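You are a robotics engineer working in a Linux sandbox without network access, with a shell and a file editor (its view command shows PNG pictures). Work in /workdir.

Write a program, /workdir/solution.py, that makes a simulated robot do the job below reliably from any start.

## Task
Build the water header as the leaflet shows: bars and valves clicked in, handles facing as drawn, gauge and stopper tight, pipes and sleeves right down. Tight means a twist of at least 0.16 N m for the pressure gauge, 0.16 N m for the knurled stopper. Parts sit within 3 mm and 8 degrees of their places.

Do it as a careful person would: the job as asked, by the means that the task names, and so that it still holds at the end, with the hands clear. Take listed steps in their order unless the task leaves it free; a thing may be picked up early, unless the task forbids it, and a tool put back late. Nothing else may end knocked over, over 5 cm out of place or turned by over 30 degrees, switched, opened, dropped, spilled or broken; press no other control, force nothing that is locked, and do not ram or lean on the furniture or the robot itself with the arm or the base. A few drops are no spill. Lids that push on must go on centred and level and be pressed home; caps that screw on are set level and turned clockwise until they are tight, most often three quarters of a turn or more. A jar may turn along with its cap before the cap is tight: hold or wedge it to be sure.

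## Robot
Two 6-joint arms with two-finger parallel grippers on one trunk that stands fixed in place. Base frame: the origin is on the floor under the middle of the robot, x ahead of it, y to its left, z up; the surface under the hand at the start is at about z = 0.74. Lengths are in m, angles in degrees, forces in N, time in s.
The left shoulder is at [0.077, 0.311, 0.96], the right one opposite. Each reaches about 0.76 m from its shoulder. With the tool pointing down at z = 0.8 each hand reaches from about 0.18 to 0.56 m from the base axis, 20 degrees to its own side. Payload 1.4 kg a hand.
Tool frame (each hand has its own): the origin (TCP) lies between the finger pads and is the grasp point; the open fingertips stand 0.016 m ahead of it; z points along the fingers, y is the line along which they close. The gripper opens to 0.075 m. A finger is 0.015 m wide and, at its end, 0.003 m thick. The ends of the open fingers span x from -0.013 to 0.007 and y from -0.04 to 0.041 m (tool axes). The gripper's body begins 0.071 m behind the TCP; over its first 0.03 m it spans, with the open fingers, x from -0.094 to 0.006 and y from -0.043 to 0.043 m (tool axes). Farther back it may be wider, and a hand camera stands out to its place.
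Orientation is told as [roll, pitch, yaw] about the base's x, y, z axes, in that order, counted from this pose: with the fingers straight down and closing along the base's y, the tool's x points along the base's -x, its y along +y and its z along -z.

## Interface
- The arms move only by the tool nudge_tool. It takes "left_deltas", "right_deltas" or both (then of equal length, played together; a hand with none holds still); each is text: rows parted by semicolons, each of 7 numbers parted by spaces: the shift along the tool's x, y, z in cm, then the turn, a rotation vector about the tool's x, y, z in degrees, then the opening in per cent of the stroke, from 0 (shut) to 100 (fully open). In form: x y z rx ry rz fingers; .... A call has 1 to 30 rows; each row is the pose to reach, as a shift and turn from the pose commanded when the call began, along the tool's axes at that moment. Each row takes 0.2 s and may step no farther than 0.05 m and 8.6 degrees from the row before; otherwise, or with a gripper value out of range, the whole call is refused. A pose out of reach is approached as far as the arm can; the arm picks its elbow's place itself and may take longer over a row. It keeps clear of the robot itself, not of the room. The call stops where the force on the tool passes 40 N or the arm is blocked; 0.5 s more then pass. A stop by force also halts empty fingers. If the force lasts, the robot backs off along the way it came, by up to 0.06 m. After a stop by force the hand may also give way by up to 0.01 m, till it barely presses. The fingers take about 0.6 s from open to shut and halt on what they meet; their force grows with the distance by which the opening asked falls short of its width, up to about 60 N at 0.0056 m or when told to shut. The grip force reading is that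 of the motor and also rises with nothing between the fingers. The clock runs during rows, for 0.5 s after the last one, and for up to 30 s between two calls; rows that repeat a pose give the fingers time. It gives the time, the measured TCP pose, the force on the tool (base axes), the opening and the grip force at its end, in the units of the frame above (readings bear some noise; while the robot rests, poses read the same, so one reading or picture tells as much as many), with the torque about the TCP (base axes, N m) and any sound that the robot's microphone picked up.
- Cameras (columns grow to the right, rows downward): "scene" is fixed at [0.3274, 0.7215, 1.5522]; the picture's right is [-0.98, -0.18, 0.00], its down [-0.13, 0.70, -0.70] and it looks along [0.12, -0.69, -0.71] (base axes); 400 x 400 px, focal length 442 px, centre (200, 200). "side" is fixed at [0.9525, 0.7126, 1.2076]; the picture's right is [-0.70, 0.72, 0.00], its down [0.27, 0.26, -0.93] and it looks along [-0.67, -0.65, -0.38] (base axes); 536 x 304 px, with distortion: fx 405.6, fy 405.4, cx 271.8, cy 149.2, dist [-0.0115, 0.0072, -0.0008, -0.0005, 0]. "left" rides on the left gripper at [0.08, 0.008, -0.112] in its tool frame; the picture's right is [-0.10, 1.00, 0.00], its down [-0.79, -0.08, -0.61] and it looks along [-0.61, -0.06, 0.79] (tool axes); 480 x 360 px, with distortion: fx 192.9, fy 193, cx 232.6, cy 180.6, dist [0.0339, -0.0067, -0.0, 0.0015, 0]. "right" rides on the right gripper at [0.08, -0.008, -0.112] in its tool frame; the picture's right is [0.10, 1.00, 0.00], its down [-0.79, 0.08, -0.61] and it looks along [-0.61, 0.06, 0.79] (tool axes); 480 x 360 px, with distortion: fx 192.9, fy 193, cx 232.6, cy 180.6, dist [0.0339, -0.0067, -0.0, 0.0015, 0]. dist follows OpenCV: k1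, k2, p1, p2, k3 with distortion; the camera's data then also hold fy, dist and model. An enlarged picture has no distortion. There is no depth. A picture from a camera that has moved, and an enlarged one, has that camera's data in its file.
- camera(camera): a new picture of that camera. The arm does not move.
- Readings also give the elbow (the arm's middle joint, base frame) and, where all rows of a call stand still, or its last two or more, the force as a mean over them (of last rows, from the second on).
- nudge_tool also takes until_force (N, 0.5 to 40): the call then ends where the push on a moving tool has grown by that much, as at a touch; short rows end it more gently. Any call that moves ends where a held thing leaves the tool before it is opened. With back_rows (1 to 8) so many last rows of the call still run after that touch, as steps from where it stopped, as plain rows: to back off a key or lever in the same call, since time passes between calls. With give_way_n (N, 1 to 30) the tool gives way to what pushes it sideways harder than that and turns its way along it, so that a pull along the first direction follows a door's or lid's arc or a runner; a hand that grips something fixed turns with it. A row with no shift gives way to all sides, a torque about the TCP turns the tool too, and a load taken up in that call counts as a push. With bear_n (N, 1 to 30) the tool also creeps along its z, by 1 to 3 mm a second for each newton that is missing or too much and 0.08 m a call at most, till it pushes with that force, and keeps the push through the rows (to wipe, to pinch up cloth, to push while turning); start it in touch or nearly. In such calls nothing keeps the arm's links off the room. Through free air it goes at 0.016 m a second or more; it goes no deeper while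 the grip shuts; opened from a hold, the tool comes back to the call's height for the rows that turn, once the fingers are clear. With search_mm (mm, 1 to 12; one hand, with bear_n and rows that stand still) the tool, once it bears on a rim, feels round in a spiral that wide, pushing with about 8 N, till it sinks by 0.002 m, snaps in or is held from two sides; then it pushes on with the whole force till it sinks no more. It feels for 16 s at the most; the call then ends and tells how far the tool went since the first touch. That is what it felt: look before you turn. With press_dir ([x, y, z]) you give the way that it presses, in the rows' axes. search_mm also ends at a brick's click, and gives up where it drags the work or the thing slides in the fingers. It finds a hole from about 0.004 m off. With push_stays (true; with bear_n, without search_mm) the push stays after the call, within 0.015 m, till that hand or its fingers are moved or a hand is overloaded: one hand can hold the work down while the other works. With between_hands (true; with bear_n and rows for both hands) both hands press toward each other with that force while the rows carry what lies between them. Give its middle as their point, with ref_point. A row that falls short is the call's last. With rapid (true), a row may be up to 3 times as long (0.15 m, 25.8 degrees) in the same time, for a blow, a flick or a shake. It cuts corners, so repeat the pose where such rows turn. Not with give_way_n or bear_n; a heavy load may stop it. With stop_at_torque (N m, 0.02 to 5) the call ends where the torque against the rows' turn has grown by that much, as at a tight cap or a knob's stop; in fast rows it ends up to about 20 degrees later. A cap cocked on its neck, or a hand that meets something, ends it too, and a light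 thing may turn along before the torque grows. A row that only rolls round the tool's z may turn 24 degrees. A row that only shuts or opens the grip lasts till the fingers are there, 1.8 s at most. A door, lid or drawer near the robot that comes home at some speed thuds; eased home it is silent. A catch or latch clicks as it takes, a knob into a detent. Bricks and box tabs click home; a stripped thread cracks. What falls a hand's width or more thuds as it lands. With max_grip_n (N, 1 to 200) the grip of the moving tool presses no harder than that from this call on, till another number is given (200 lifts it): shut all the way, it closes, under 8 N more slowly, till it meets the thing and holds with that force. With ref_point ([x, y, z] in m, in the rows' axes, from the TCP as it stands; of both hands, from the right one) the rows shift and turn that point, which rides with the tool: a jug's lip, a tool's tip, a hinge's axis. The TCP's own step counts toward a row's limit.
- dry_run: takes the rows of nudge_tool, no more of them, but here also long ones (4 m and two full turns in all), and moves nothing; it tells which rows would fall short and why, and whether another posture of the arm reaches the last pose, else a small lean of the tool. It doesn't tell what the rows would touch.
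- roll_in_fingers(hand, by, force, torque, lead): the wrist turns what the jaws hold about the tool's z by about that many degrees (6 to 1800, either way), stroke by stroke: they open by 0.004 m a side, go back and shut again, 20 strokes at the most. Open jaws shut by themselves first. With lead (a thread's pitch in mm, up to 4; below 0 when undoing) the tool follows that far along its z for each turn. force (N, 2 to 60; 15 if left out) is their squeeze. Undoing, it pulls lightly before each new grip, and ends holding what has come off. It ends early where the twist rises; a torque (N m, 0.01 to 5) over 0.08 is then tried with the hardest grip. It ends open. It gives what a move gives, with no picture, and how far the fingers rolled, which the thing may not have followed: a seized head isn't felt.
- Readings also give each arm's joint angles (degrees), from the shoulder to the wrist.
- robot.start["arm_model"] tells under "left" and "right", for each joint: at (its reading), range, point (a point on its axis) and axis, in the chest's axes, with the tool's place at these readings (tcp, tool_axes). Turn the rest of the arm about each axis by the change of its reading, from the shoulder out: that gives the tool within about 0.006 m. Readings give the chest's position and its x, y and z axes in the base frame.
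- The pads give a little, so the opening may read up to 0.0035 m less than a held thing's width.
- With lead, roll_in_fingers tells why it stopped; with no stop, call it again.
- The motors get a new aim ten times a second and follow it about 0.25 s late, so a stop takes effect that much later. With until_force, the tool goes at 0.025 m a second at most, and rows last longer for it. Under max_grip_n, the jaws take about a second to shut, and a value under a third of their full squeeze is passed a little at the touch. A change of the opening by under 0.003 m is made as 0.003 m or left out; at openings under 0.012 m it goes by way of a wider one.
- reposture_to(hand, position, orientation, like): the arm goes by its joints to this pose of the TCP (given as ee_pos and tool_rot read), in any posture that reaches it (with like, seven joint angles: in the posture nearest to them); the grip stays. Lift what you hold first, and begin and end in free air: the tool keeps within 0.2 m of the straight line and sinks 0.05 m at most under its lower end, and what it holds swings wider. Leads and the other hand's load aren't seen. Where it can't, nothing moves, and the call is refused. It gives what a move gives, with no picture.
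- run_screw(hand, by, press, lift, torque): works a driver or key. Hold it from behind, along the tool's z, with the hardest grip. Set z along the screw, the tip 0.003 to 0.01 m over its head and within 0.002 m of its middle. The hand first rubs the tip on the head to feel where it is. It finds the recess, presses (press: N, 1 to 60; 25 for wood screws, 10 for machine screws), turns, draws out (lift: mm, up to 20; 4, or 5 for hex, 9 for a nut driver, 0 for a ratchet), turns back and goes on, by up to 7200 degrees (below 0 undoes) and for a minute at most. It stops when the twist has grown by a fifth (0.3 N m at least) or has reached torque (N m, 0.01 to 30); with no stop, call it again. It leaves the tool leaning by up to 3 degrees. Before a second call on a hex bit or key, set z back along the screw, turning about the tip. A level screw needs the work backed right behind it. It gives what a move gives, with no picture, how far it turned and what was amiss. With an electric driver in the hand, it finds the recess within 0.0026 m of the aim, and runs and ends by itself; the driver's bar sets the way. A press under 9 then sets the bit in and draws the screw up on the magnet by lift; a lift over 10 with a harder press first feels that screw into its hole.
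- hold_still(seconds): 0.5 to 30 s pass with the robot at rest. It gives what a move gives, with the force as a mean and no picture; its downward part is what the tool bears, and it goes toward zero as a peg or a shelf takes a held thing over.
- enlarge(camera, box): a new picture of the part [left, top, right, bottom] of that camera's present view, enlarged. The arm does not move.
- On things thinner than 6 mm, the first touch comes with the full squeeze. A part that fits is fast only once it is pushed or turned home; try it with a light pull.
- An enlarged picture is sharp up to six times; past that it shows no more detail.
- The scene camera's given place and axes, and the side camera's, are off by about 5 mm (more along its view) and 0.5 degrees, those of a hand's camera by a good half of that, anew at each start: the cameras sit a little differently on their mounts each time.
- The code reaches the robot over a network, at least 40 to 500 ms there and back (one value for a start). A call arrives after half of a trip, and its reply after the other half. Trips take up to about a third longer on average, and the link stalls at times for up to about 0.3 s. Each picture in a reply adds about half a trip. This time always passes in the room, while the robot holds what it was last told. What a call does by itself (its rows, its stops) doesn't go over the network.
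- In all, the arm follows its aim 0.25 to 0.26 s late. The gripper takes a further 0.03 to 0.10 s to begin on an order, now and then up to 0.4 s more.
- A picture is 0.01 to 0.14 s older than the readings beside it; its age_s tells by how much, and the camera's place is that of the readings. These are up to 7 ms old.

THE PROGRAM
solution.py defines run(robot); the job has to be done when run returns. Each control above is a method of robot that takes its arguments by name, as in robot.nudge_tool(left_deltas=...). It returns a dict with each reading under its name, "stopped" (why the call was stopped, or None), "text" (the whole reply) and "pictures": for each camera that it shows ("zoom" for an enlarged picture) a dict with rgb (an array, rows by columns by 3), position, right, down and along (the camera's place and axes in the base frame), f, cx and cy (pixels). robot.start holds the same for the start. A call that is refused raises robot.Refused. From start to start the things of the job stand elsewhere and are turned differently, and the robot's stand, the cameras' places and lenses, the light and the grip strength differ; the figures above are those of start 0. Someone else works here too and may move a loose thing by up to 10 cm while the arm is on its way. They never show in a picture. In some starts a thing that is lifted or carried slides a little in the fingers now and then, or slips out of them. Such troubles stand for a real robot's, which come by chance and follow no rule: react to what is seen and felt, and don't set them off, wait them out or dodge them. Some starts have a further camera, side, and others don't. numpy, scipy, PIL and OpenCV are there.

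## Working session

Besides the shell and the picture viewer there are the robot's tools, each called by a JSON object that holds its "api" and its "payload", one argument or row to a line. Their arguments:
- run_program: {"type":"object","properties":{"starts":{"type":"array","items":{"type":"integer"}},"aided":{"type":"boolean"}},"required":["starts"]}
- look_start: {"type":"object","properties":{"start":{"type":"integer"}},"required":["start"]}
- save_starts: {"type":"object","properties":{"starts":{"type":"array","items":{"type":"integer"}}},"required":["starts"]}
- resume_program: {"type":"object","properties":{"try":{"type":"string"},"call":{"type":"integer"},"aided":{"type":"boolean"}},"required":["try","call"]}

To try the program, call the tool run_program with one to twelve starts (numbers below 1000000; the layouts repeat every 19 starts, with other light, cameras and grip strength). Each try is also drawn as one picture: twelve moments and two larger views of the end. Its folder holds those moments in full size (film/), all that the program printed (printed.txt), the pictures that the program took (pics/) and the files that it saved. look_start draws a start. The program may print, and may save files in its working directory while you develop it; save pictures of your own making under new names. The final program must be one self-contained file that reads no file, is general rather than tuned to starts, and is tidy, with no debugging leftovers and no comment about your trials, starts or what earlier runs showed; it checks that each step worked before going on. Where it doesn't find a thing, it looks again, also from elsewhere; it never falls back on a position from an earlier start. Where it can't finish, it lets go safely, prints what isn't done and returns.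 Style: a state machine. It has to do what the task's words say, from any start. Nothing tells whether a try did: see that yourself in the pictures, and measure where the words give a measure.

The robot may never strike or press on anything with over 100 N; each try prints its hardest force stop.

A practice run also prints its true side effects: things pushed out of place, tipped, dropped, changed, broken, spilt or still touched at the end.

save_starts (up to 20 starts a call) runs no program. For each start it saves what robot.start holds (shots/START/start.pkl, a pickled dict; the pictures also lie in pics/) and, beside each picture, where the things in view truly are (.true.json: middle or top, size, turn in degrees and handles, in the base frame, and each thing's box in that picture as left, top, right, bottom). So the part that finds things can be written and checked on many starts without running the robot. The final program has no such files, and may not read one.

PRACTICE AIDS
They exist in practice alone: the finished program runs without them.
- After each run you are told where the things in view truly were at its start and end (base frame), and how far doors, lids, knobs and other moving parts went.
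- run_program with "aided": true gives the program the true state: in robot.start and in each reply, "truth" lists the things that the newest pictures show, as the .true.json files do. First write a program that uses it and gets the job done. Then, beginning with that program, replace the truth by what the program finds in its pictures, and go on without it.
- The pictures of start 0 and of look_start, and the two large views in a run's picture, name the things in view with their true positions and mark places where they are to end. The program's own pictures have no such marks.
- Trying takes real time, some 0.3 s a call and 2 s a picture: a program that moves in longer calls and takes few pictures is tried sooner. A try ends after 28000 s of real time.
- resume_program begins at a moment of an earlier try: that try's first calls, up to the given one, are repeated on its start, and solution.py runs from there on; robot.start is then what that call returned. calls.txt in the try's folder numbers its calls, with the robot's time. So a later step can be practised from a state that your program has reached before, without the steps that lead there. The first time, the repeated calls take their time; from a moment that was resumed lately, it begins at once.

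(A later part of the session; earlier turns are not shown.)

```bash
cd /workdir && cat src/45_cell.py
```

```text
# ---------------------------------------------------------------- moving and looking

class Setback(Exception):
    """A step went wrong in a way that a new attempt may mend."""


class Cell:
    """The robot's two arms, and what is known of the things round them."""

    def __init__(self, robot):
        self.robot = robot
        self.arms = [Arm(hand, robot.start) for hand in HANDS]
        self.bench = Body("bench", BENCH_TOP, pose(BENCH_Z * Z))
        self.things = [self.bench, Body("trunk", TRUNK, pose())]
        self.stopped, self.text, self.clicks = None, "", 0

    @property
    def bodies(self):
        return self.things + [body for arm in self.arms for body in arm.bodies]

    def other(self, arm):
        return self.arms[arm is self.arms[0]]

    def obstacles(self, arm, without=(), with_other=True):
        bodies = [b for b in self.things if b is not arm.held and b not in without]
        return Scene(bodies + (self.other(arm).bodies if with_other else []))

    # ---- moving

    def call(self, control, **arguments):
        reply = getattr(self.robot, control)(**arguments)
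        for arm in self.arms:
            arm.read(reply)
        self.stopped, self.text = reply["stopped"], reply["text"]
        heard = " ".join(line for line in self.text.splitlines() if line.startswith("heard"))
        self.clicks += heard.count("snap") - heard.count("pop")

    def command(self, arm, poses, **options):
        """Plays commanded poses. After a stop the arms' aims aren't known."""
        if arm.astray:
            self.regain_aim(arm)
        poses = arm.paced(poses)
        for start in range(0, len(poses), 30):
            part = poses[start:start + 30]
            self.call("nudge_tool", **{arm.hand + "_deltas": arm.rows(part)}, **options)
            arm.sent = part[-1]
            if self.stopped or "out of reach" in self.text:
                self.stopped = self.stopped or "out of reach"
                for each in self.arms:
                    each.sent, each.astray = each.reading, True
                return

    def strive(self, arm, aims, **options):
        """Plays aims for the joints."""
        self.command(arm, tool_frame(arm.hand, np.clip(aims, LOWEST, HIGHEST)), **options)

    def follow(self, arm, path, free=True, **options):
        """Moves along a path of joint readings; free tells that nothing is touched at its end."""
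        aims, start = arm.aims(path), arm.q
        self.strive(arm, np.vstack([aims, aims[-1]]), **options)
        if free and not self.stopped:
            arm.learn_lag(aims[-1], start if len(path) < 4 else path[-4])

    def glide(self, arm, *frames, step=12 * MM, **options):
        """Moves the true hand in straight lines through frames, as far as they are within its reach."""
        path, last = [], arm.frame
        for frame in frames:
            gap = difference(frame, last)
            count = int(max(norm(gap[:3]), 0.2 * norm(gap[3:])) / step) + 1
            path.extend(blend(last, frame, np.arange(1, count + 1) / count))
            last = frame
        path = arm.model.joints(np.array(path))
        reach = np.argmin(np.r_[slack(path) > min(slack(arm.q), 0) - DEG, False])
        if reach:
            self.follow(arm, path[:reach], **options)

    def tap(self, arm, step):
        """Moves sticking joints by small steps: a short pulse breaks each one loose."""
        def pulse(angles):
            return TAP_GAIN * (np.maximum(angles, 0) / DEG) ** 0.75 * DEG

        way, start, rest = np.sign(step), arm.q, arm.rest()
        cells = (step > 0).astype(int), np.arange(6)
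        peak = rest + way * (arm.sticking[cells] + pulse(abs(step)))
        rows = [peak, rest + step]
        if step[0]:
            peak[0] = rest[0] + step[0] + way[0] * arm.sticking[cells][0]
            rows[1:1] = [np.r_[peak[0], rows[1][1:]]] * 2
        self.strive(arm, np.array(rows))
        gone = way * (arm.q - start)
        lack = 0.4 * (pulse(abs(step)) - pulse(gone)) + 0.05 * DEG * (gone < 0.3 * abs(step))
        arm.sticking[cells] += abs(way) * np.clip(lack, -0.25 * DEG, 0.25 * DEG)
        arm.sticking = np.clip(arm.sticking, 0.4 * STICKING, 1.5 * STICKING + 0.5 * DEG)
        slip = (arm.q - start) * (1 - abs(way)) * [0, 1, 1, 1, 0.5, 0.5]
        arm.lag -= np.clip(slip, -0.3 * DEG, 0.3 * DEG) * (abs(slip) > 0.15 * DEG)
        arm.lag = np.clip(arm.lag, np.outer([-1.8, 0.2], DRAG), np.outer([-0.2, 1.8], DRAG))

    def steer(self, arm, spot, target, weights, tolerance, sinking=False, taps=4):
        """Taps until a frame that rides on the tool is at a target, or will land on it; tells if it was so already."""
        slants = tolerance / weights[3:]
        for done in range(taps):
            error, slope, drop = arm.miss(spot, target, sinking)
            error[3:] -= np.clip(error[3:], -slants, slants)
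            if norm(error[:3]) > 18 * MM:
                break
            if sinking and not 0.45 * DEG < drop < 2.7 * DEG:
                self.swing(arm, drop - 1.2 * DEG)
            elif norm(error * weights) > tolerance * (0.8 if done else 1):
                self.tap(arm, arm.correction(error * weights, slope * weights, (0, 3, 4, 5) + (() if sinking else (1,))))
            else:
                return not done
        return False

    def swing(self, arm, angle):
        """Lowers or raises the hand by the shoulder alone, which leaves the other joints stuck where they are."""
        step = np.sign(angle) * np.eye(6)[1]
        if abs(angle) < 1.6 * DEG:
            self.tap(arm, abs(angle) * step)
        else:
            aim = arm.rest() + step * max(abs(angle) + DRAG[1], arm.sticking[int(angle > 0), 1] + 0.9 * DEG)
            self.strive(arm, np.array([aim, aim]))

    def shove(self, arm, frame, force, runway=None):
        """Aims the joints so far beyond a frame of the hand that its load is pushed down with a force for a moment.

        A little force aside is added where the soft wrist would else be bent too far.
        Along a runway, on which the load could slide, the aim stays a little behind.
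        """
        q = arm.model.joints(frame)
        levers = arm.levers(q, inverse(arm.grasp)[:3, 3])
        forces = np.vstack([share * circle(24) - Z for share in np.arange(0, 0.45, 0.05)])
        strains = force * forces @ levers.T / STIFFNESS
        if runway is not None:
            along = levers @ runway
            strains -= np.outer(strains @ along + 2 * MM, along / STIFFNESS / (along ** 2 / STIFFNESS).sum())
        strain = strains[(np.maximum(abs(strains[:, 3:]).max(1), 7 * DEG) + DEG * norm(forces[:, :2])).argmin()]
        rest = q + arm.lag.mean(0)
        peak = rest + strain + DRAG * np.clip(strain / (2 * DEG), -1, 1)
        self.strive(arm, np.array([(rest + peak) / 2, peak, peak, peak, rest]))

    def relax(self, arm):
        self.strive(arm, np.array([arm.rest()] * 2))

    def grip(self, arm, opening, force=200):
        arm.opening = opening
        self.command(arm, [arm.sent], max_grip_n=force)

    def regain_aim(self, arm):
        """Gives the arm an absolute aim where it stands."""
        aim, arm.astray = tool_frame(arm.hand, np.clip(arm.rest(), LOWEST, HIGHEST)), False
        euler = Rotation.from_matrix(aim[:3, :3] @ DOWN).as_euler("xyz", degrees=True)
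        with suppress(self.robot.Refused):
            self.call("reposture_to", hand=arm.hand, position=aim[:3, 3].tolist(), orientation=euler.tolist(),
                      like=arm.angles.tolist())
            arm.sent = aim

    def travel(self, arm, frame):
        """Moves the hand to a frame by a way that keeps clear of everything; the hold on a load is checked later."""
        goal = arm.model.joints(frame)
        for _ in range(2):
            path = Router(arm, self.obstacles(arm)).route(arm.q, goal) if slack(goal) > -DEG else None
            if path is None:
                raise Setback("no free way for the %s arm" % arm.hand)
            self.follow(arm, path)
            if "left the tool" not in self.text:
                break
        if self.stopped:
            raise Setback("the %s arm was stopped on its way" % arm.hand)

    def park(self, arm):
        side = np.sign(SHOULDER[arm.hand][1])
        frame = leaning(np.array([0.27, side * 0.44, 1.0]), side * 25 * DEG, 0.0)
        if norm(difference(frame, arm.frame)[:3]) > 0.04:
            self.travel(arm, frame)
            arm.astray = True

    def park_both(self):
        """Parks both arms; if the first is hemmed in, the second makes way."""
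        with suppress(Setback):
            self.park(self.arms[0])
        for arm in reversed(self.arms):
            self.park(arm)

    # ---- looking

    def viewpoints(self, arm, point, through, eyes, span, ghosts):
        """Frames of the hand whose camera sees a point from another side than some eyes, through nothing but some bodies."""
        count, scene, others = 5000, self.obstacles(arm), Scene(self.other(arm).bodies + list(ghosts))
        frames = leaning(0 * Z, RNG.uniform(-np.pi, np.pi, count), RNG.uniform(0, 88, count) * DEG)
        frames = frames @ pose(axes=turn(np.outer(RNG.normal(size=count) * 35 * DEG, Z)))
        rays = unit(np.c_[RNG.uniform(-0.35, -0.15, count), RNG.uniform(-0.3, 0.3, count), np.ones(count)])
        rays, ranges = (frames[:, :3, :3] @ rays[..., None])[..., 0], RNG.uniform(*span, count)
        frames = shifted(frames, point - rays * ranges[:, None] - carry(frames, arm.camera[:3, 3]))
        q = arm.model.joints(frames)
        costs = ranges / 0.15 + 0.3 * abs(q[:, 4:]).sum(1) + 5 * np.clip(rays[:, 2] + 0.38, 0, 1)
        for eye in eyes:
            costs += 3 / len(eyes) * (1 - abs(np.cross(rays, unit((point - eye) * [1, 1, 0]))[:, 2]))
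        order, screens = np.argsort(costs), self.obstacles(arm, through)
        for some in np.array_split(order[slack(q[order]) > 8 * DEG], 6):
            some = some[clearances(arm, frames[some], STROKE, others, margin=0.03) > 0.029]
            for i in some[clearances(arm, frames[some], STROKE, scene) > 0.025]:
                eye = point - rays[i] * ranges[i]
                depths = screens.cast(eye, unit(point + 6 * MM * np.vstack([np.eye(3), -np.eye(3)]) - eye))[0]
                if (depths > ranges[i] - 0.02).sum() > 4:
                    yield frames[i]

    def snap(self, arm, box=None):
        if box is None:
            picture = self.robot.camera(camera=arm.hand)["pictures"][arm.hand]
        else:
            picture = self.robot.enlarge(camera=arm.hand, box=box)["pictures"]["zoom"]
        arm.catch_up(picture)
        view = View(picture, arm.palm)
        if box is None:
            arm.lens = view
        view.arm, view.width, view.q = arm, arm.width, arm.q
        self.recall(view)
        bodies = arm.bodies[:3] + ([arm.held] if arm.held else []) + self.other(arm).bodies
        view.hidden = view.mask([points for body in bodies for points in body.corners()], int(view.f / 45))
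        return view

    @staticmethod
    def recall(view):
        """Thinks of an arm as standing where it stood for a view."""
        arm = view.arm
        arm.width = view.width
        arm.take(view.q)
        view.frame = arm.frame @ arm.camera
        view.adapt(arm.tint)

    def memory(self):
        """All that is known at present, for remember()."""
        return [(thing, dict(vars(thing))) for thing in self.bodies + self.arms + [arm.model for arm in self.arms]]

    @staticmethod
    def remember(memory):
        for thing, known in memory:
            vars(thing).update(known)

    def fit(self, views, searches=1, looseness=0.3):
        """Fits the hands and the things to views; if one of these suits poorly, the hands are sought farther afield."""
        before = self.memory()
        first = self.fit_once(views, searches, looseness).weakest
        if first < 0.45:
            after = self.memory()
            self.remember(before)
            if self.fit_once(views, 3, 3.0).weakest < max(first + 0.1, 0.42):
                self.remember(after)
        self.aim_views(views)

    @staticmethod
    def aim_views(views):
        for view in views:
            view.frame = view.arm.frame @ view.arm.camera

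    def fit_once(self, views, searches, looseness):
        before = [(arm.palm.middle, arm.frame) for arm in self.arms]
        for arm in self.arms:
            arm.model.loosen(looseness)
            arm.palm.cov = arm.model.doubt(arm.q)
        self.aim_views(views)
        fit = Fit(views, self.bodies, self.things).run(searches).commit()
        for arm, (middle, frame) in zip(self.arms, before):
            if arm.palm in fit.slots:
                if arm.held:
                    arm.hold(arm.held)
                arm.model.learn(arm.q, np.r_[arm.palm.middle - middle, difference(arm.frame, frame)[3:]], arm.palm.cov)
                arm.arrange(arm.model.frame(arm.q))
        return fit

    def zoom(self, arm, points):
        """An enlarged picture of some points, or a plain one if they aren't in view."""
        lens = copy(arm.lens)
        lens.frame = arm.frame @ arm.camera
        return self.snap(arm, lens.box_round(points))

    def look(self, arm, searches=1):
        view = self.snap(arm)
        self.fit([view], searches)
        return view

    @staticmethod
    def fit_mount(hand, views):
        """Fits the camera's place on a hand to views of its fingers; gives how well they suit, and that place."""
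        mount, supports = Body("camera", CAMERA_BOX, CAMERA[hand] @ pose(-CAMERA_BOX.middle), doubt(4, 5, 0.25, 0.25)), []
        for i, view in enumerate(2 * views):
            fingers = [Body("finger", FINGERS[side], pose(side * view.width / 2 * Y)) for side in (-1, 1)]
            view.mount, view.frame = mount, mount.frame @ pose(CAMERA_BOX.middle)
            Fit([view], fingers + [Body("palm", PALM, pose())]).run(0 if i else 3).commit()
            mount.cov = mount.cov * 1.5
            supports += [finger.support for finger in fingers]
        return np.mean(supports), view.frame

    def calibrate_camera(self, arm, views):
        """Finds where the camera sits on the hand, from views of the fingers at two openings."""
        fits = [self.fit_mount(arm.hand, order) for order in 2 * (views, views[::-1])]
        support, arm.camera = max(fits, key=lambda fit: fit[0])
        if support < 0.4:
            raise Setback("the %s camera doesn't show the fingers" % arm.hand)
```

```bash
cd /workdir && cat src/42_kinds.py
```

```text
# ---------------------------------------------------------------- the parts and how they are held

LIFT, SAG = 40 * MM, 9 * MM
SPINS = spun(np.arange(24) * 15 * DEG)


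@dataclass(frozen=True)
class Fitting:
    """How a part goes into its seat.

    depth: from the mouth to home; play: how far it may be off at the mouth;
    levers: how much its turns about x, y and z count toward that; pushes: the forces to try.
    """
    depth: float
    play: float
    levers: tuple
    pushes: tuple = ()
    threaded: bool = False


@dataclass
class Kind:
    """A kind of part.

    holds: the places to grip, as rows of y, z, width, opening and depth in the fingers (mm), and a cost;
    they are round, but those at z = 0 are the top and the bottom of a bar;
    lean: how far from upright it may be let go and still right itself.
    """
    shape: Shape
    count: int
    weight: float
    squeeze: float
    holds: tuple
    lean: float
    fitting: Fitting

    @cached_property
    def grips(self):
        """Tool frames in the part's frame that touch it with the pads alone, with their widths, openings and costs."""
        scene, found = Scene([Body("", self.shape, pose())]), []
        tilts = np.arange(-180, 180, 5) if self.shape.round else np.r_[-120:20:10, 20:60:5, 60:121:10]
        spins = SPINS[:1] if self.shape.round else SPINS
        flats = pose(axes=turn(np.outer([-1, 1], np.pi / 2 * Y)))[:, None] @ SPINS[6::12]
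        for y, z, width, opening, depth, cost in np.array(self.holds) * [MM, MM, MM, MM, MM, 1]:
            frames = leaning(0 * Z, 0.0, tilts * DEG) @ pose([4 * MM - depth / 4, 0, -depth])
            frames = shifted((spins if z else flats).reshape(-1, 1, 4, 4) @ frames, [0, y, z]).reshape(-1, 4, 4)
            shut, ajar, wide = (scene.distance(carry(frames, hand_probes(gap)[:, :3])).min(1)
                                for gap in (width + MM, width + 8 * MM, opening))
            costs = cost + 1.5 * np.clip(1 - np.minimum(ajar, wide) / (3.8 * MM), 0, 1)
            keep = np.minimum(shut, wide) > 0
            found.append((frames[keep], np.full(keep.sum(), width), np.full(keep.sum(), opening), costs[keep]))
        return tuple(map(np.concatenate, zip(*found)))

    def rough_grips(self, frame):
        """The same for a part that lies at a frame, with level jaws from any side; it may shift in them as they shut."""
        tools, found = leaning(0 * Z, *np.mgrid[0:360:15, 0:51:10].reshape(2, -1) * DEG), []
        for twin, hold, depth, aside in product(self.twins[::len(SPINS)], self.holds, (9, 12.5), (-2, 1, 4)):
            y, z, width = np.array(hold[:3]) * MM
            grips = pose(carry(twin, [0, y, z]), frame[:3, :3].T) @ tools @ pose(np.array([aside, 0, -depth]) * MM)
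            ahead, across, along = np.moveaxis(carry(inverse(grips), self.shape.skin(2.5 * MM)), -1, 0)
            between = (along < 17 * MM) & (ahead < 8 * MM) & (ahead > 0.8 * along - 21 * MM)
            spans = 2 * (abs(across) * between).max(1)
            costs = 1 + 0.2 * abs(spans - width) / MM + 0.3 * abs(aside - 1) + 0.2 * (depth - 9)
            rows = grips, np.minimum(spans, width), np.ceil(spans / (3 * MM) + 2.3) * 3 * MM, costs
            found.append([column[abs(spans - width) < 11 * MM] for column in rows])
        return tuple(map(np.concatenate, zip(*found)))

    @cached_property
    def twins(self):
        """The frames, told in the part's own, in which it fills the same room; upside down ones come last."""
        if self.shape.reversible:
            return np.concatenate([SPINS, turned(SPINS, np.pi * Y, self.shape.middle)])
        return SPINS if self.shape.round else SPINS[:1]


CLIP = Fitting(18.5 * MM, 0.8 * MM, (0.02, 0.012, 0.09), (14, 22, 28, 34, 40))
THREAD = Fitting(10 * MM, 0.5 * MM, (0.015, 0.015, 0.002), threaded=True)
PORT = Fitting(12.8 * MM, 0.5 * MM, (0.012, 0.012, 0.008), (10, 18, 24, 30, 36))
BARB = Fitting(19.8 * MM, 0.6 * MM, (0.012, 0.012, 0.002), (8, 14, 20))
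SLIDE = Fitting(79.7 * MM, 0.28 * MM, (0.005, 0.005, 0.002))
COLD_HOLDS = ((-15, 25, 24.1, 40, 9, 0), (35, 25, 24.1, 40, 9, 0.7), (10, 0, 28, 44, 14, 0.5), (-45, 0, 28, 44, 9, 2))
HOT_HOLDS = ((10, 25, 24.1, 40, 9, 0), (60, 25, 24.1, 40, 9, 3), (-20, 0, 28, 44, 9, 0.5))
VALVE_HOLDS = ((0, 41, 23.8, 39, 3, 0), (0, 43, 23.8, 39, 9, 0.5), (0, 60, 11.2, 27, 9, 1.5), (0, 58, 11.2, 22, 12, 3),
               (0, 5, 15.8, 29, 11.5, 2), (0, 45, 23.8, 35, 12, 3))
PIPE_HOLDS = ((0, 40, 15.8, 32, 0, 0), (0, 62, 15.8, 32, 3, 0.3), (0, 62, 15.8, 27, 12, 2.5))
GAUGE_HOLDS = ((0, 32, 47.1, 62, 4, 0), (0, 33, 47.1, 62, 9, 0.5), (0, 26, 47.1, 62, 9, 2))
STOPPER_HOLDS = ((0, 24, 29.2, 45, 6, 0), (0, 24, 29.2, 45, 10, 0.5), (0, 22.5, 29.2, 41, 12, 2.5),
                 (0, 17.5, 29.2, 43, 11, 2.5))
SLEEVE_HOLDS = ((0, 12, 19.1, 34, 10, 0), (0, 9, 19.1, 34, 11.5, 0.5), (0, 8, 19.1, 30, 12.5, 2.5))
KINDS = {"cold bar": Kind(BARS[BLUE], 1, 4.4, 200, COLD_HOLDS, 20 * DEG, CLIP),
         "hot bar": Kind(BARS[RED], 1, 3.5, 200, HOT_HOLDS, 20 * DEG, CLIP),
         "blue pipe": Kind(PIPES[BLUE], 3, 0.1, 40, PIPE_HOLDS, 0, BARB),
         "red pipe": Kind(PIPES[RED], 2, 0.1, 40, PIPE_HOLDS, 0, BARB),
         "blue valve": Kind(VALVES[BLUE], 3, 0.8, 200, VALVE_HOLDS, 0, PORT),
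         "red valve": Kind(VALVES[RED], 2, 0.8, 200, VALVE_HOLDS, 0, PORT),
         "gauge": Kind(GAUGE, 1, 0.8, 45, GAUGE_HOLDS, 0, THREAD),
         "stopper": Kind(STOPPER, 1, 0.5, 45, STOPPER_HOLDS, 0, THREAD),
         "sleeve": Kind(SLEEVE, 5, 0.1, 25, SLEEVE_HOLDS, 22 * DEG, SLIDE)}


class Seat:
    """A place for a part, on the board or on the part in another seat; stage is its step in the leaflet.

    fast: the part has clicked or is tight, or needs neither; done: nothing more is to be tried here.
    """

    PATIENCE = 3

    def __init__(self, name, stage, base, place):
        self.name, self.stage, self.base, self.place = name, stage, base, pose(np.array(place) * MM)
        self.fitting, self.failures, self.tried = KINDS[name].fitting, 0, False
        self.vacate()

    def vacate(self):
        self.part, self.done = None, False
        self.undo()

    def undo(self):
        self.fast = self.fitting in (BARB, SLIDE)

    @property
    def chain(self):
        """This seat and those that bear it, from the board up."""
        return (self.base.chain if isinstance(self.base, Seat) else []) + [self]

    @property
    def pivot(self):
        """The middle of the port in which a valve, with all that it carries, has a little play."""
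        return carry(self.chain[1].home, 6 * MM * Z)

    @property
    def carrier(self):
        return self.base.part if isinstance(self.base, Seat) else self.base

    @property
    def ready(self):
        return not isinstance(self.base, Seat) or self.base.done

    @property
    def home(self):
        return self.carrier.frame @ self.place

    def sunk(self, depth):
        """The frame of a part that has gone so far into the mouth."""
        return self.home @ pose((self.fitting.depth - depth) * Z)

    def target(self, part, depth):
        """Where a part should be when it is so far in; a round one may keep its spin."""
        return self.sunk(depth) @ spun(self.spin(part.frame) * part.shape.round)

    def depth(self, part):
        return -carry(inverse(self.sunk(0)), part.frame[:3, 3])[2]

    def aside(self, part):
        return norm(carry(inverse(self.home), part.frame[:3, 3])[:2])

    def spin(self, frame):
        """How far a frame is turned about the seat's axis."""
        axes = self.home[:3, :3].T @ frame[:3, :3]
        return np.arctan2(axes[1, 0] - axes[0, 1], axes[0, 0] + axes[1, 1])

    def entered(self, part):
        return self.depth(part) > 3 * MM and self.aside(part) < 2.5 * MM

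    @property
    def filled(self):
        """Whether its part is seen to be right down, upright and facing as it should."""
        part = self.part
        return (self.entered(part) and self.depth(part) > self.fitting.depth - 1.6 * MM
                and angle_between(part.frame[:3, 2], Z) < 6.5 * DEG
                and (part.shape.round or abs(self.spin(part.frame)) < 5.5 * DEG))

    @property
    def overhang(self):
        """How far the middle of a pipe stands aside of its valve's port."""
        return (self.part.middle - self.pivot) * [1, 1, 0] if self.fitting is BARB else np.zeros(3)

    @property
    def sound(self):
        return self.fast and self.filled and norm(self.overhang) < 2 * MM

    def judge(self):
        """Settles, after a look, whether there is more to do here; a part that is down isn't tried for ever."""
        if self.depth(self.part) < self.fitting.depth - 3 * MM:
            self.undo()
        self.failures += not self.sound
        self.done = self.sound or (self.filled and self.failures >= self.PATIENCE)


def leaflet(board):
    """The seats in the order of the leaflet's steps; within a step the rear row comes first."""
    seats = []
    for colour, bar, plug, hue in ((RED, "hot bar", "stopper", "red"), (BLUE, "cold bar", "gauge", "blue")):
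        clips = Seat(bar, 1, board, (BAR_ROW[colour], 0, BAR_SEAT[colour] + 13.5))
        seats += [clips, Seat(plug, 2, clips, (0, 30 - BAR_HALF[colour], 18))]
        for y in port_places(colour):
            port = Seat(hue + " valve", 3, clips, (0, y, 15))
            barb = Seat(hue + " pipe", 4, port, (0, 0, 47.4))
            seats += [port, barb, Seat("sleeve", 5, barb, (0, 0, 0))]
    return sorted(seats, key=lambda seat: seat.stage)


@dataclass
class Move:
    """An arm takes a part, thought of as being at the frame start, by a grip, and brings it to the frame end.

    stand is the frame in which the part comes to rest on the bench; it is None if the move ends in the seat.
    cost is that of the part's whole way; risk is that of taking it.
    """
    cost: float
    risk: float
    rough: bool
    arm: Arm
    part: Body
    start: np.ndarray
    grip: np.ndarray
    width: float
    opening: float
    end: np.ndarray
    stand: np.ndarray


class Spot:
    """Frames at which a part may be taken or let go, and what that costs for each arm and grip."""

    def __init__(self, planner, frames, extra=0.0, stand=None, exact=False):
        self.planner, self.frames, self.extra, self.stand = planner, frames, extra, stand
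        self.assess(exact)

    def assess(self, exact):
        self.exact, self.table = exact, self.planner.costs(self.frames, exact)
        self.giving = (self.table + np.reshape(self.extra, (-1, 1))).min(0)
        self.taking = self.table[:len(self.planner.spins)].min(0)

    def frame(self, column):
        return self.frames[(self.table[:, column] + self.extra).argmin()]


class Planner:
    """Chooses the arms, the grips and the stopovers on the bench that take a part to its seat."""

    STOPOVER, ROUGH = 4.0, False

    def __init__(self, cell, part, shunned):
        self.cell, self.part, self.kind, self.shunned = cell, part, KINDS[part.name], shunned
        self.scene, self.turning = Scene([body for body in cell.things if body is not part]), False
        self.grips, self.twins = self.kind.grips, self.kind.twins

    @property
    def spins(self):
        return self.twins[:len(SPINS)]

    def costs(self, frames, exact):
        """For each frame of the part, the cost of each arm's grips; unless exact, only the bench is in the way."""
        grips, _, openings, costs = self.grips
        table = np.full((len(frames), len(self.cell.arms), len(grips)), np.inf)
        for opening in np.unique(openings):
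            rows, columns = np.nonzero((frames[:, 2, :3] @ grips[:, :3, 2].T < -0.25) & (openings == opening))
            tools, probes = frames[rows] @ grips[columns], hand_probes(opening)
            above = (tools[:, 2, :3] @ probes[:, :3].T - probes[:, 3]).min(1) + tools[:, 2, 3] - BENCH_Z
            for i, arm in enumerate(self.cell.arms):
                some = np.nonzero(above > 0)[0]
                cost = self.grip_costs(arm, tools[some], above[some], opening if exact else None)
                table[rows[some], i, columns[some]] = cost + costs[columns[some]]
        return table.reshape(len(frames), -1)

    def grip_costs(self, arm, tools, room, opening):
        q = arm.model.joints(tools)
        free = slack(q)
        if opening:
            free = np.minimum(free, slack(arm.model.joints(shifted(tools, LIFT * Z))) + 2 * DEG)
            for frames in (tools, shifted(tools, LIFT / 2 * Z)):
                some = (free > 5 * DEG) & (room > 0)
                room[some] = np.minimum(room[some], clearances(arm, frames[some], opening, self.scene, None, SAG * self.turning))
        cost = (4 * np.clip(1 - room / (9 * MM), 0, 1) ** 2 + 4 * np.clip(1 - free / (25 * DEG), 0, 1) ** 2
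                + (1 + tools[:, 2, 2]) + 0.3 * abs(q[:, 4:]).sum(1))
        for other, tool in self.shunned:
            if other is arm and len(tools):
                gaps = difference(tools, tool)
                cost += 3 * (norm(gaps[:, :3]) < 0.03) * np.clip(1 - norm(gaps[:, 3:]) / (30 * DEG), 0, 1)
        return np.where((free > 5 * DEG) & (room > 0), cost, np.inf)

    def stations(self, posture, leans):
        """Free places on the bench before the board where the part can rest in a posture, and be let go with leans."""
        shape, twins, spots = self.kind.shape, self.spins, []
        axes = np.concatenate([pose(axes=posture) @ twins @ pose(axes=turn(lean * Y)) for lean in leans])
        axes = shifted(axes, np.outer(-carry(axes, shape.hull)[..., 2].min(1), Z))
        extra = np.repeat(1.0 * np.array(leans, bool), len(twins))
        for place in self.cell.front_places():
            for spin in SPINS[:1] if shape.round and posture[2, 2] > 0.9 else SPINS[::2]:
                frames = shifted(spin @ axes, place)
                points = carry(frames[0], shape.skin(8 * MM)) * [1, 1, 0] + (BENCH_Z + 0.02) * Z
                if within(points, self.cell.region()).all() and self.scene.distance(points).min() > 0.019:
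                    spots.append(Spot(self, frames, extra, frames[0]))
        return spots

    def stopovers(self, frame):
        """The stations for the part when upright, when it lies as it does at a frame, and on its side if that is upside down."""
        lean, postures = self.kind.lean, self.kind.shape.postures
        present = postures[(postures[:, 2] @ frame[2, :3]).argmax()]
        spots = self.stations(np.eye(3), (0, lean, -lean) if lean else (0,))
        for posture, limit in ((present, 0.9), (postures[1], -0.9)):
            if present[2, 2] < limit:
                spots += self.stations(posture, (0,))
        return spots

    def goal(self, seat, depth):
        """The spot at which the hand has the part so deep in its seat.

        It counts double, as the work is done there; a hand that leans far pushes poorly, and its camera is dazzled.
        """
        self.turning = seat.fitting.threaded
        spot = Spot(self, seat.sunk(depth) @ self.spins, exact=True)
        if self.turning:
            spot.table = np.mean([np.roll(spot.table, i, 0) for i in range(-1, 4)], 0)
        tilts = np.tile(angle_between(self.grips[0][:, :3, 2], -Z), len(self.cell.arms))
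        weakness = 6 * np.maximum(tilts / (25 * DEG) - (1.4 if seat.fitting.pushes else 1.9), 0) ** 2
        spot.table, self.turning = 2 * spot.table + weakness, False
        spot.giving = spot.table.min(0)
        return spot

    def move(self, seat):
        """The first move on the cheapest way to a seat, or to the bench if there is none; None if there is no way."""
        start = Spot(self, self.part.frame @ self.twins, exact=True)
        taking = start.giving
        ends = [] if seat is None else [self.goal(seat, 8 * MM if seat.fitting is SLIDE else seat.fitting.depth)]
        direct = min([(taking + end.giving).min() for end in ends], default=np.inf)
        spots = self.stopovers(self.part.frame) if direct > self.STOPOVER + 3 and np.isfinite(taking).any() else []
        while True:
            cost, column, way = self.cheapest(taking, spots, ends or spots)
            if not np.isfinite(cost):
                return None
            if all(spot.exact for spot in way):
                break
            for spot in way:
                if not spot.exact:
                    spot.assess(True)
        return self.made(cost, taking[column], column, start.frame(column), way[0])

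    def made(self, cost, risk, column, start, spot):
        side, index = divmod(column, len(self.grips[0]))
        grip, width, opening, _ = (values[index] for values in self.grips)
        return Move(cost, risk, self.ROUGH, self.cell.arms[side], self.part, start, grip, width, opening,
                    spot.frame(column), spot.stand)

    def regrip(self, seat):
        """A move that takes hold of a part that is in its seat but not home; None if there is none."""
        goal = self.goal(seat, seat.depth(self.part))
        column, twins, cost = goal.giving.argmin(), self.part.frame @ self.spins, goal.giving.min()
        start = twins[norm(difference(twins, goal.frame(column))[:, 3:]).argmin()]
        return self.made(cost, 0, column, start, goal) if np.isfinite(cost) else None

    def retreat(self, move):
        """A move that is under way, changed to end at a free place on the bench, or else where it began.

        The part is put down in a posture in which it rests if the hand can do that, and else as it hangs.
        """
        self.grips = tuple(np.array([value]) for value in (move.arm.grasp, move.width, move.opening, 0))
        column = self.cell.arms.index(move.arm)
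        for spots in (self.stopovers(move.start), self.stations(move.part.frame[:3, :3], (0,))):
            for spot in sorted(spots, key=lambda spot: spot.giving[column])[:12]:
                spot.assess(True)
                if spot.giving[column] < 9:
                    return replace(move, end=spot.frame(column), stand=spot.stand)
        return replace(move, end=move.start, stand=move.start)

    def cheapest(self, taking, spots, ends):
        """The cost, the first grip and the spots of the cheapest way with three stopovers at most."""
        if not ends:
            return np.inf, 0, []
        table = np.array([end.giving for end in ends])
        ahead, ways = table.min(0), [[ends[i]] for i in table.argmin(0)]
        takings, givings = np.array([spot.taking for spot in spots]), np.array([spot.giving for spot in spots])
        for _ in range(3 if spots else 0):
            onward = takings + ahead
            table = givings + onward.min(1)[:, None] + self.STOPOVER
            nexts, better = onward.argmin(1), table.min(0) < ahead
            ways = [[spots[i]] + ways[nexts[i]] if gain else way for i, gain, way in zip(table.argmin(0), better, ways)]
            ahead = np.minimum(ahead, table.min(0))
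        column = (taking + ahead).argmin()
        return (taking + ahead)[column], column, ways[column]


class Fetcher(Planner):
    """Plans to take a part that is hemmed in by a rough grip, and to lay it down in the open."""

    ROUGH = True

    def __init__(self, cell, part, shunned):
        super().__init__(cell, part, shunned)
        self.grips, self.twins = self.kind.rough_grips(part.frame), SPINS[:1]
        costs = self.costs(part.frame[None], True).reshape(len(cell.arms), -1).min(0)
        self.grips = tuple(values[np.argsort(costs)[:40]] for values in self.grips)

    def stopovers(self, frame):
        return self.stations(frame[:3, :3], (0,))
```

```bash
cd /workdir && sed -n 60,334p src/20_arm.py; cat exp/t_plan.py; cat Q P
```

```text
    """A tool frame whose fingers lean from straight down by tilt, towards an azimuth."""
    return pose(place, turn(np.multiply.outer(azimuth, Z)) @ turn(np.multiply.outer(-tilt, Y)) @ DOWN)


class Calibration:
    """A Kalman filter for how the true hand differs from the motors' readings.

    Its state: a twist of the arm's base; the joints' offsets, slopes and play; the links' sag;
    a twist at the tool, and a second one there that fades as the arm moves on.
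    """

    SPREAD = np.r_[np.array([11, 11, 2]) * MM, np.array([0.3, 0.3, 1]) * DEG, [2 * DEG] * 6, [0.5 * DEG] * 9, [0.03 * DEG] * 6,
                   [1.5 * MM] * 3, [0.3 * DEG] * 3, [1.4 * MM] * 3, [0.3 * DEG] * 3]
    MIDDLE = np.array([0, 30, 80, 30, 0, 0]) * DEG

    def __init__(self, hand):
        self.hand, self.state, self.cov = hand, 0 * self.SPREAD, np.diag(self.SPREAD ** 2)
        self.state[21], self.flank = 0.07 * DEG, np.zeros(6)
        tips = self.slope(self.MIDDLE + [0, 0, 0, 40 * DEG, 0, 0], np.zeros(3))[:3]
        self.cov -= self.cov @ tips.T @ np.linalg.solve(tips @ self.cov @ tips.T + (7 * MM) ** 2 * np.eye(3), tips @ self.cov)

    def errors(self, q, state):
        out = state[..., 6:12] + state[..., 12:18] * (q - self.MIDDLE) - state[..., 21:27] * self.flank
        out[..., 1:4] += state[..., 18:21] * (np.sin(link_slopes(q)) - 0.5)
        return out

    def ends(self, state):
        return twist_about(state[..., :6], SHOULDER[self.hand]), twist_pose(state[..., 27:33] + state[..., 33:])

    def frame(self, q, state=None):
        state = self.state if state is None else state
        base, tool = self.ends(state)
        return base @ tool_frame(self.hand, q + self.errors(q, state)) @ tool

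    def joints(self, frames):
        """The readings at which the hand truly is at these frames."""
        base, tool = self.ends(self.state)
        true = joint_angles(self.hand, inverse(base) @ frames @ inverse(tool))
        q = true - self.errors(true - self.state[6:12], self.state)
        q[..., 2] = np.where(true[..., 2] < BEND + 6 * DEG, 0, q[..., 2])
        return q

    def slope(self, q, point=PALM.middle):
        """How the hand's turn and a point on it change with the state."""
        moved = self.frame(q, self.state + 1e-5 * np.eye(len(self.state)))
        out = difference(moved, self.frame(q)).T / 1e-5
        out[:3] += np.cross(out[3:].T, self.frame(q)[:3, :3] @ point).T
        return out

    def doubt(self, q):
        slope = self.slope(q)
        return slope @ self.cov @ slope.T

    def advance(self, step):
        """Follows a step of the joints."""
        self.flank = np.clip(self.flank + step / (0.08 * DEG), -1, 1)
        keep = np.r_[np.ones(33), [np.exp(-abs(step).max() / (25 * DEG))] * 6]
        self.state = self.state * keep
        self.cov = self.cov * np.outer(keep, keep) + np.diag((1 - keep ** 2) * self.SPREAD ** 2)

    def loosen(self, share):
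        self.cov = self.cov + np.diag(np.r_[np.zeros(33), share * self.SPREAD[33:]] ** 2)

    def forget(self, share):
        self.cov = self.cov + np.diag((share * self.SPREAD) ** 2)

    def learn(self, q, twist, cov):
        """Takes in a fit that moved the palm by a twist and left this covariance."""
        before = self.doubt(q)
        gain = self.cov @ self.slope(q).T @ np.linalg.inv(before)
        self.state = self.state + gain @ twist
        self.cov = self.cov - 0.97 * gain @ (before - cov) @ gain.T


def probe_points():
    """Rows of point and radius that stand for the palm, and for the links in their own frames."""
    palm = PALM.solids[0].skin(11 * MM)
    motor = [(-0.044, 0, z, 0.036) for z in (-0.105, -0.135, -0.165)]
    bracket = [(x, 0, -0.122, 0.014) for x in (0, 0.02, 0.04, 0.06)] + [(0.085, 0, -0.123, 0.024)]
    links = [[(0, 0, z, 0.045) for z in np.linspace(0.1, 0.26, 3)], [(0, 0, z, 0.045) for z in np.linspace(0, 0.25, 6)],
             [(-0.04, 0, 0, 0.04), (-0.07, 0, 0, 0.04), (-0.04, 0, -0.05, 0.04)]]
    return [np.array(rows) for rows in links] + [np.vstack([np.c_[palm, [4 * MM] * len(palm)], motor, bracket])]


def finger_points():
    tip, rest = (np.vstack([s.skin(step * MM) for s in solids])
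                 for solids, step in ((FINGERS[1].solids[:1], 5), (FINGERS[1].solids[1:], 10)))
    points = np.vstack([tip, rest])
    return np.c_[points, np.clip(-0.05 * points[:, 2], 0, 3 * MM)]


PROBES, FINGER_PROBES = probe_points(), finger_points()


def hand_probes(opening):
    """Rows of point and radius that stand for a hand with its fingers at an opening."""
    return np.vstack([PROBES[3]] + [(FINGER_PROBES + [0, opening / 2, 0, 0]) * [1, side, 1, 1] for side in (-1, 1)])


def camera_frame(picture):
    u, _, v = np.linalg.svd(np.c_[picture["right"], picture["down"], picture["along"]])
    return pose(picture["position"], u @ v)


class Arm:
    """One arm: its readings, the pose last commanded, and where its hand truly is."""

    def __init__(self, hand, reply):
        self.hand, self.model, self.camera, self.tint = hand, Calibration(hand), CAMERA[hand], np.zeros(3)
        self.palm = Body("palm", PALM, pose(), doubt(1, 1, 1, 1))
        self.fingers = [Body("finger", FINGERS[side], pose(), holder=self.palm) for side in (-1, 1)]
        self.limbs = [Body("limb", shape, pose()) for shape in LINKS + [WRIST_MOTOR, CAMERA_BOX]]
        self.held, self.grasp, self.weight, self.q, self.lens = None, None, 0.0, None, None
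        self.lag, self.sticking, self.way = np.array([-DRAG, DRAG]), np.array([STICKING] * 2), np.zeros(6)
        self.read(reply)
        self.sent, self.astray, self.opening = self.reading, True, self.width
        self.told = inverse(self.reading) @ camera_frame(reply["pictures"][hand])

    @property
    def frame(self):
        return self.palm.frame

    @property
    def eye(self):
        return carry(self.frame, self.camera[:3, 3])

    @property
    def bodies(self):
        return [self.palm] + self.fingers + self.limbs

    def read(self, reply):
        """Takes the joint angles that agree best with the rounded readings of the joints and of the tool."""
        self.angles, place, euler, self.width, self.force, self.torque = (
            np.array(reply[self.hand + "_" + name])
            for name in ("joint angles", "ee_pos", "tool_rot", "gripper_width", "ft_force", "torque"))
        side = -1 if self.hand == "left" else 1
        q = (np.delete(self.angles, 2) - [0, 0, 0, 0, 90, 0]) * [side, 1, 1, 1, side, side] * DEG
        told = pose(place, Rotation.from_euler("xyz", euler, degrees=True).as_matrix() @ DOWN)
        frame, weights = tool_frame(self.hand, q), np.array([9, 9, 9, 1, 1, 1])
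        slope = difference(tool_frame(self.hand, q + 1e-5 * np.eye(6)), frame) / 1e-5 * weights
        self.take(q + np.linalg.solve(slope @ slope.T + np.eye(6), slope @ (difference(told, frame) * weights)))

    def catch_up(self, picture):
        """Takes in how far the joints have crept since they were read, from the camera's place told with a picture."""
        q = joint_angles(self.hand, camera_frame(picture) @ inverse(self.told))
        self.take(np.where(abs(q - self.q) > 0.06 * DEG, q, self.q))

    def take(self, q):
        if self.q is not None:
            self.model.advance(q - self.q)
        self.reading, self.q = tool_frame(self.hand, q), q
        self.arrange(self.model.frame(q))

    def arrange(self, frame):
        """Puts the hand at a frame, with all that rides on it."""
        self.palm.frame = frame
        gap = self.width + (2 * MM if self.held else 0)
        for side, finger in zip((-1, 1), self.fingers):
            finger.frame = frame @ pose(side * gap / 2 * Y)
        for limb, place in zip(self.limbs, link_frames(self.hand, joint_angles(self.hand, frame))):
            limb.frame = place
        if self.held:
            self.held.put(frame @ inverse(self.grasp))

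    def ghosts(self, frame):
        """Bodies that stand for the arm with its hand at a frame."""
        places = link_frames(self.hand, joint_angles(self.hand, frame)) + (frame,)
        return [Body("limb", body.shape, place) for body, place in zip(self.limbs + [self.palm], places)]

    def hold(self, part):
        self.held, part.holder, self.grasp = part, self.palm, inverse(part.frame) @ self.frame

    def let_go(self):
        if self.held:
            self.held.holder = None
        self.held, self.weight = None, 0.0

    def probes(self, frames, opening, load=None):
        """Points and radii that stand for the arm at these tool frames, with a load given in tool axes."""
        hand = np.vstack([hand_probes(opening)] + ([] if load is None else [np.c_[load, 0 * load[:, 0]]]))
        groups = zip(link_frames(self.hand, joint_angles(self.hand, frames))[:3] + (frames,), PROBES[:3] + [hand])
        points, radii = zip(*((carry(frame, rows[:, :3]), rows[:, 3]) for frame, rows in groups))
        return np.concatenate(points, -2), np.concatenate(radii)

    def load(self):
        return carry(inverse(self.grasp), self.held.shape.skin(8 * MM)) if self.held else None

    def levers(self, q, point):
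        """How far a point, given in tool axes, moves for each joint's turn."""
        q = q[..., None, :]
        return (carry(self.model.frame(q + 1e-5 * np.eye(6)), point) - carry(self.model.frame(q), point)) / 1e-5

    def strain(self, q, force, point):
        """How far the soft joints' aims must lie beyond them for the hand to push with a force at a point."""
        return self.levers(q, point) @ force / STIFFNESS

    def droop(self, q):
        """The strain that bears the load's weight."""
        if not self.held:
            return 0 * q
        return self.strain(q, self.weight * Z, carry(inverse(self.grasp), self.held.shape.centroid))

    def aims(self, path):
        """Joint aims that make the dragging joints follow a path of readings; a joint that starts gets a kick."""
        way, out, last = np.zeros(6), [], self.q
        for i, q in enumerate(path):
            moving = abs(q - last) > 0.06 * DEG
            starting = moving & (np.sign(q - last) != way) & (abs(path[i:i + 4] - last).max(0) > DEG) & (i + 2 < len(path))
            way, last = np.where(moving, np.sign(q - last), way), np.where(moving, q, last)
            out.append(q + self.lag.mean(0) + way * np.where(starting, STICKING, (self.lag[1] - self.lag[0]) / 2))
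        self.way = way
        return np.array(out) + self.droop(path)

    def learn_lag(self, aim, start):
        """After a free move: keeps how far each joint that moved has stayed behind its aim, unless that aim is lost."""
        lag = aim - self.q - self.droop(self.q)
        if abs(lag).max() > 4.5 * DEG:
            self.astray = True
            return
        for joint in np.nonzero((self.q - start) * self.way > 0.25 * DEG)[0]:
            way, drag = self.way[joint], DRAG[joint]
            side = int(way > 0)
            seen = np.clip(lag[joint], (way - 0.8) * drag, (way + 0.8) * drag)
            self.lag[side, joint] += 0.4 * (seen - self.lag[side, joint])

    def rest(self):
        """The aims that leave each joint midway between the two ends of its friction."""
        return self.q + self.lag.mean(0) + self.droop(self.q)

    def miss(self, spot, target, sinking):
        """How far a frame that rides on the tool is off a target, and what each joint does about it.

        With sinking, both hold for the moment when the shoulder alone has lowered it to the target's level.
        """
        q = self.q.copy()
        for _ in range(3 if sinking else 1):
            frame = self.model.frame(q) @ spot
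            slope = difference(self.model.frame(q + 1e-5 * np.eye(6)) @ spot, frame) / 1e-5
            error = difference(target, frame)
            q[1] += error[2] / slope[1, 2]
        if sinking:
            slope = slope - np.outer(slope[:, 2] / slope[1, 2], slope[1])
        return error, slope, q[1] - self.q[1]

    def correction(self, error, slope, joints):
        """The steps of those few joints that best undo an error, given how roughly each one steps."""
        best, least = None, np.inf
        for count in range(1, len(joints) + 1):
            for chosen in map(list, combinations(joints, count)):
                some = slope[chosen]
                step = np.linalg.solve(some @ some.T + 1e-5 * np.eye(count), some @ error)
                step /= max(1, abs(step).max() / (1.3 * DEG))
                cost = norm(error - step @ some) ** 2 + 0.12 * ((TAP_SCATTER[chosen] * norm(some)) ** 2).sum()
                if cost < least:
                    best, least = step @ np.eye(6)[chosen], cost
        return best

    def rows(self, poses):
        """The text of rows for commanded poses."""
        steps = inverse(self.sent) @ poses
        numbers = np.c_[100 * steps[:, :3, 3], turn_vector(steps[:, :3, :3]) / DEG,
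                        np.full(len(steps), np.clip(100 * self.opening / STROKE, 0, 100))]
        return ";".join(" ".join("%.3f" % n for n in row) for row in numbers)

    def paced(self, poses):
        """The same poses, with more put between wherever a step is too long for a row."""
        out, last = [], self.sent
        for frame in poses:
            step = difference(frame, last)
            count = int(max(norm(step[:3]) / 0.048, norm(step[3:]) / (8.2 * DEG))) + 1
            out.extend(blend(last, frame, np.arange(1, count + 1) / count))
            last = frame
        return np.array(out)


exec(open('/workdir/dev.py').read())
def desc(T):
    z=T[:3,2]; t=np.arccos(np.clip(-z[2],-1,1))/DEG
    return 'a%.0f t%.0f'%(np.arctan2(z[1],z[0])/DEG,t*(1 if T[2,0]<0.01 else -1))
def scene(n):
    start,_=pickle.load(open('/workdir/data/sv/%d.pkl'%n,'rb')); c=Job(Replay(start)); S=pickle.load(open('/workdir/data/scene%d.pkl'%n,'rb'))
    shapes=[BOARD,RACK,LEAFLET,PIPE_TRAY,PARTS_TRAY]
    for i,(name,F) in enumerate(S[2:]):
        b=Body(name,shapes[i] if i<5 else KINDS[name].shape,F); c.things.append(b)
        if i>=5:
            if b.shape.reversible and F[2,2]<0: b.frame=F=F@KINDS[name].twins[24]
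            if F[2,2]>.96 and b.shape.round: b.frame=turned(F,turn_vector(turn_onto(F[:3,2],Z)),b.middle)
            if 'bar' not in name and (F[2,2]<.5 or b.shape.reversible) and b.middle[2]<.762+(F[2,2]>.96): b.frame=Ground(c.things[:7]).rested(b.shape,b.frame[None])[0]
    c.board=c.things[2]; return c
def job(n):
    c=scene(n); seats=leaflet(c.board); used=[]; out=[]; t0=time.time()
    for seat in seats:
        if seat.carrier is None: continue
        parts=[b for b in c.things if b.name==seat.name and b not in used]; best=None
        for p in sorted(parts,key=lambda b:(b.frame[2,2]<.9,b.middle[0]+abs(b.middle[1]))):
            best=c.first_move(p,seat)
            if best: break
        if not best: out.append('%s NONE(%d)'%(seat.name,len(parts))); 
        else:
            s='%s %.0f:'%(seat.name[:1]+seat.name.split()[-1][:2],best.cost)
            for k in range(5):
                m=best; s+=' '+'ROUGH'*m.rough+('!%.0f'%m.risk)*int(m.risk>4)+'%s%.0f[%s>%s%s]'%(m.arm.hand[0],m.width*1e3,desc(m.start@m.grip),desc(m.end@m.grip),'_' if m.end[2,2]<.5 else '~' if m.end[2,2]<.98 else '')
                if m.stand is None: break
                p.frame=m.stand; best=c.first_move(p,seat)
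                if not best: s+=' LOST'; break
            if VERB or 'ROUGH' in s or '!' in s or 'LOST' in s or k>1+(seat.stage==1): out.append(s)
        if parts: p.frame=seat.home; seat.part=p; used.append(p)
    print(n,'%.0fs'%(time.time()-t0),' | '.join(out),flush=True)
VERB=len(sys.argv)==2
if __name__=='__main__':
    for n in map(int,sys.argv[1:]): job(n)
#!/usr/bin/env python
"""Q run : one short token per move, anomalies in full"""
import sys,glob,re
for f in sorted(glob.glob('/workdir/runs/%s*/log.txt'%sys.argv[1])):
    out=['== '+f.split('/')[-2]]; cur=None; t=r=0
    def flush():
        global cur
        if cur: out[-1]+=' %s%s[%d w%d v%d%s]%s'%(cur['name'],cur['how'],cur['n'],cur['w'],cur['v'],' P%s'%cur['P'] if cur['P'] else '',''.join(cur['x']))
        cur=None
    for l in open(f):
        m=re.match(r'\[(\d+) (\d+)s r(\d+)\] (.*)',l)
        if not m: flush(); out.append(l.rstrip()[:160]); continue
        n,t,r,s=int(m[1]),m[2],m[3],m[4].strip(); k=s.split()[0]
        if k=='PICK':
            flush(); p=re.match(r'PICK (.*?)\((.*?)\) (.)\w+ cost (\S+) (w\d+) at .*? az (\S+) tilt (\S+) -> .*? az (\S+) tilt (\S+) (\w+)',s)
            cur=dict(name=''.join(w[0] for w in p[1].split()).upper() if ' ' in p[1] else p[1][:2],how=p[3]+{'seat':'','bench':'>','rough':'~'}[p[10]],n=n,w=0,v=0,P='',x=[])
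        elif k in('***','SURVEY','INSPECT','REVIEW','review','FINISH','END'):
            if k=='INSPECT': flush(); out[-1]+=' I'
            else: flush(); out.append('%d %ss r%s %s'%(n,t,r,s[:260] if k!='review' else s[s.index('DOUBT'):]))
        elif k=='parts':
            miss=s[s.index('MISSING'):]
            if miss!='MISSING []': out[-1]+=' '+miss
        elif cur:
            if k=='watch': cur['w']+=1
            elif k=='swing': cur['v']+=float(s.split()[1])>0
            elif k=='shove': cur['P']=s.split()[1]
            elif k=='SLID': cur['x'].append('S')
            elif k=='close_in' and 'False' in s: cur['x'].append('C')
            elif k=='stroke': cur['k']=cur.get('k',0)+1; cur['P']='k%d:%s'%(cur['k'],s.split()[6])
            elif k=='examine' and not ('examine True' in s and 'filled True' in s): cur['x'].append('(EX '+s[8:100]+')')
            elif k=='call':
                x=s.split('|')[1]
                for key,short in(('snap','*'),('pop','POP'),('thud','THUD'),('crack','CRACK'),('blocked','B'),('out of reach','O'),('passed','F'),('left the tool','L')):
                    if key in x: cur['x'].append(short)
    flush(); print('\n'.join(out))
#!/bin/bash
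# P run from to [width] : raw log lines
awk -F'[][ ]' -v a=$2 -v b=$3 '$2>=a && $2<=b' /workdir/runs/$1*/log.txt | grep -v "CHOOSE\|RECOVER\|lane\|ENTER$\|SET_DOWN$\|CHECK$" | sed -E 's/^\[([0-9]+) [0-9]+s r[0-9]+\] +/\1 /; s/ +/ /g; s/\[ /[/g' | cut -c1-${4:-170}
```

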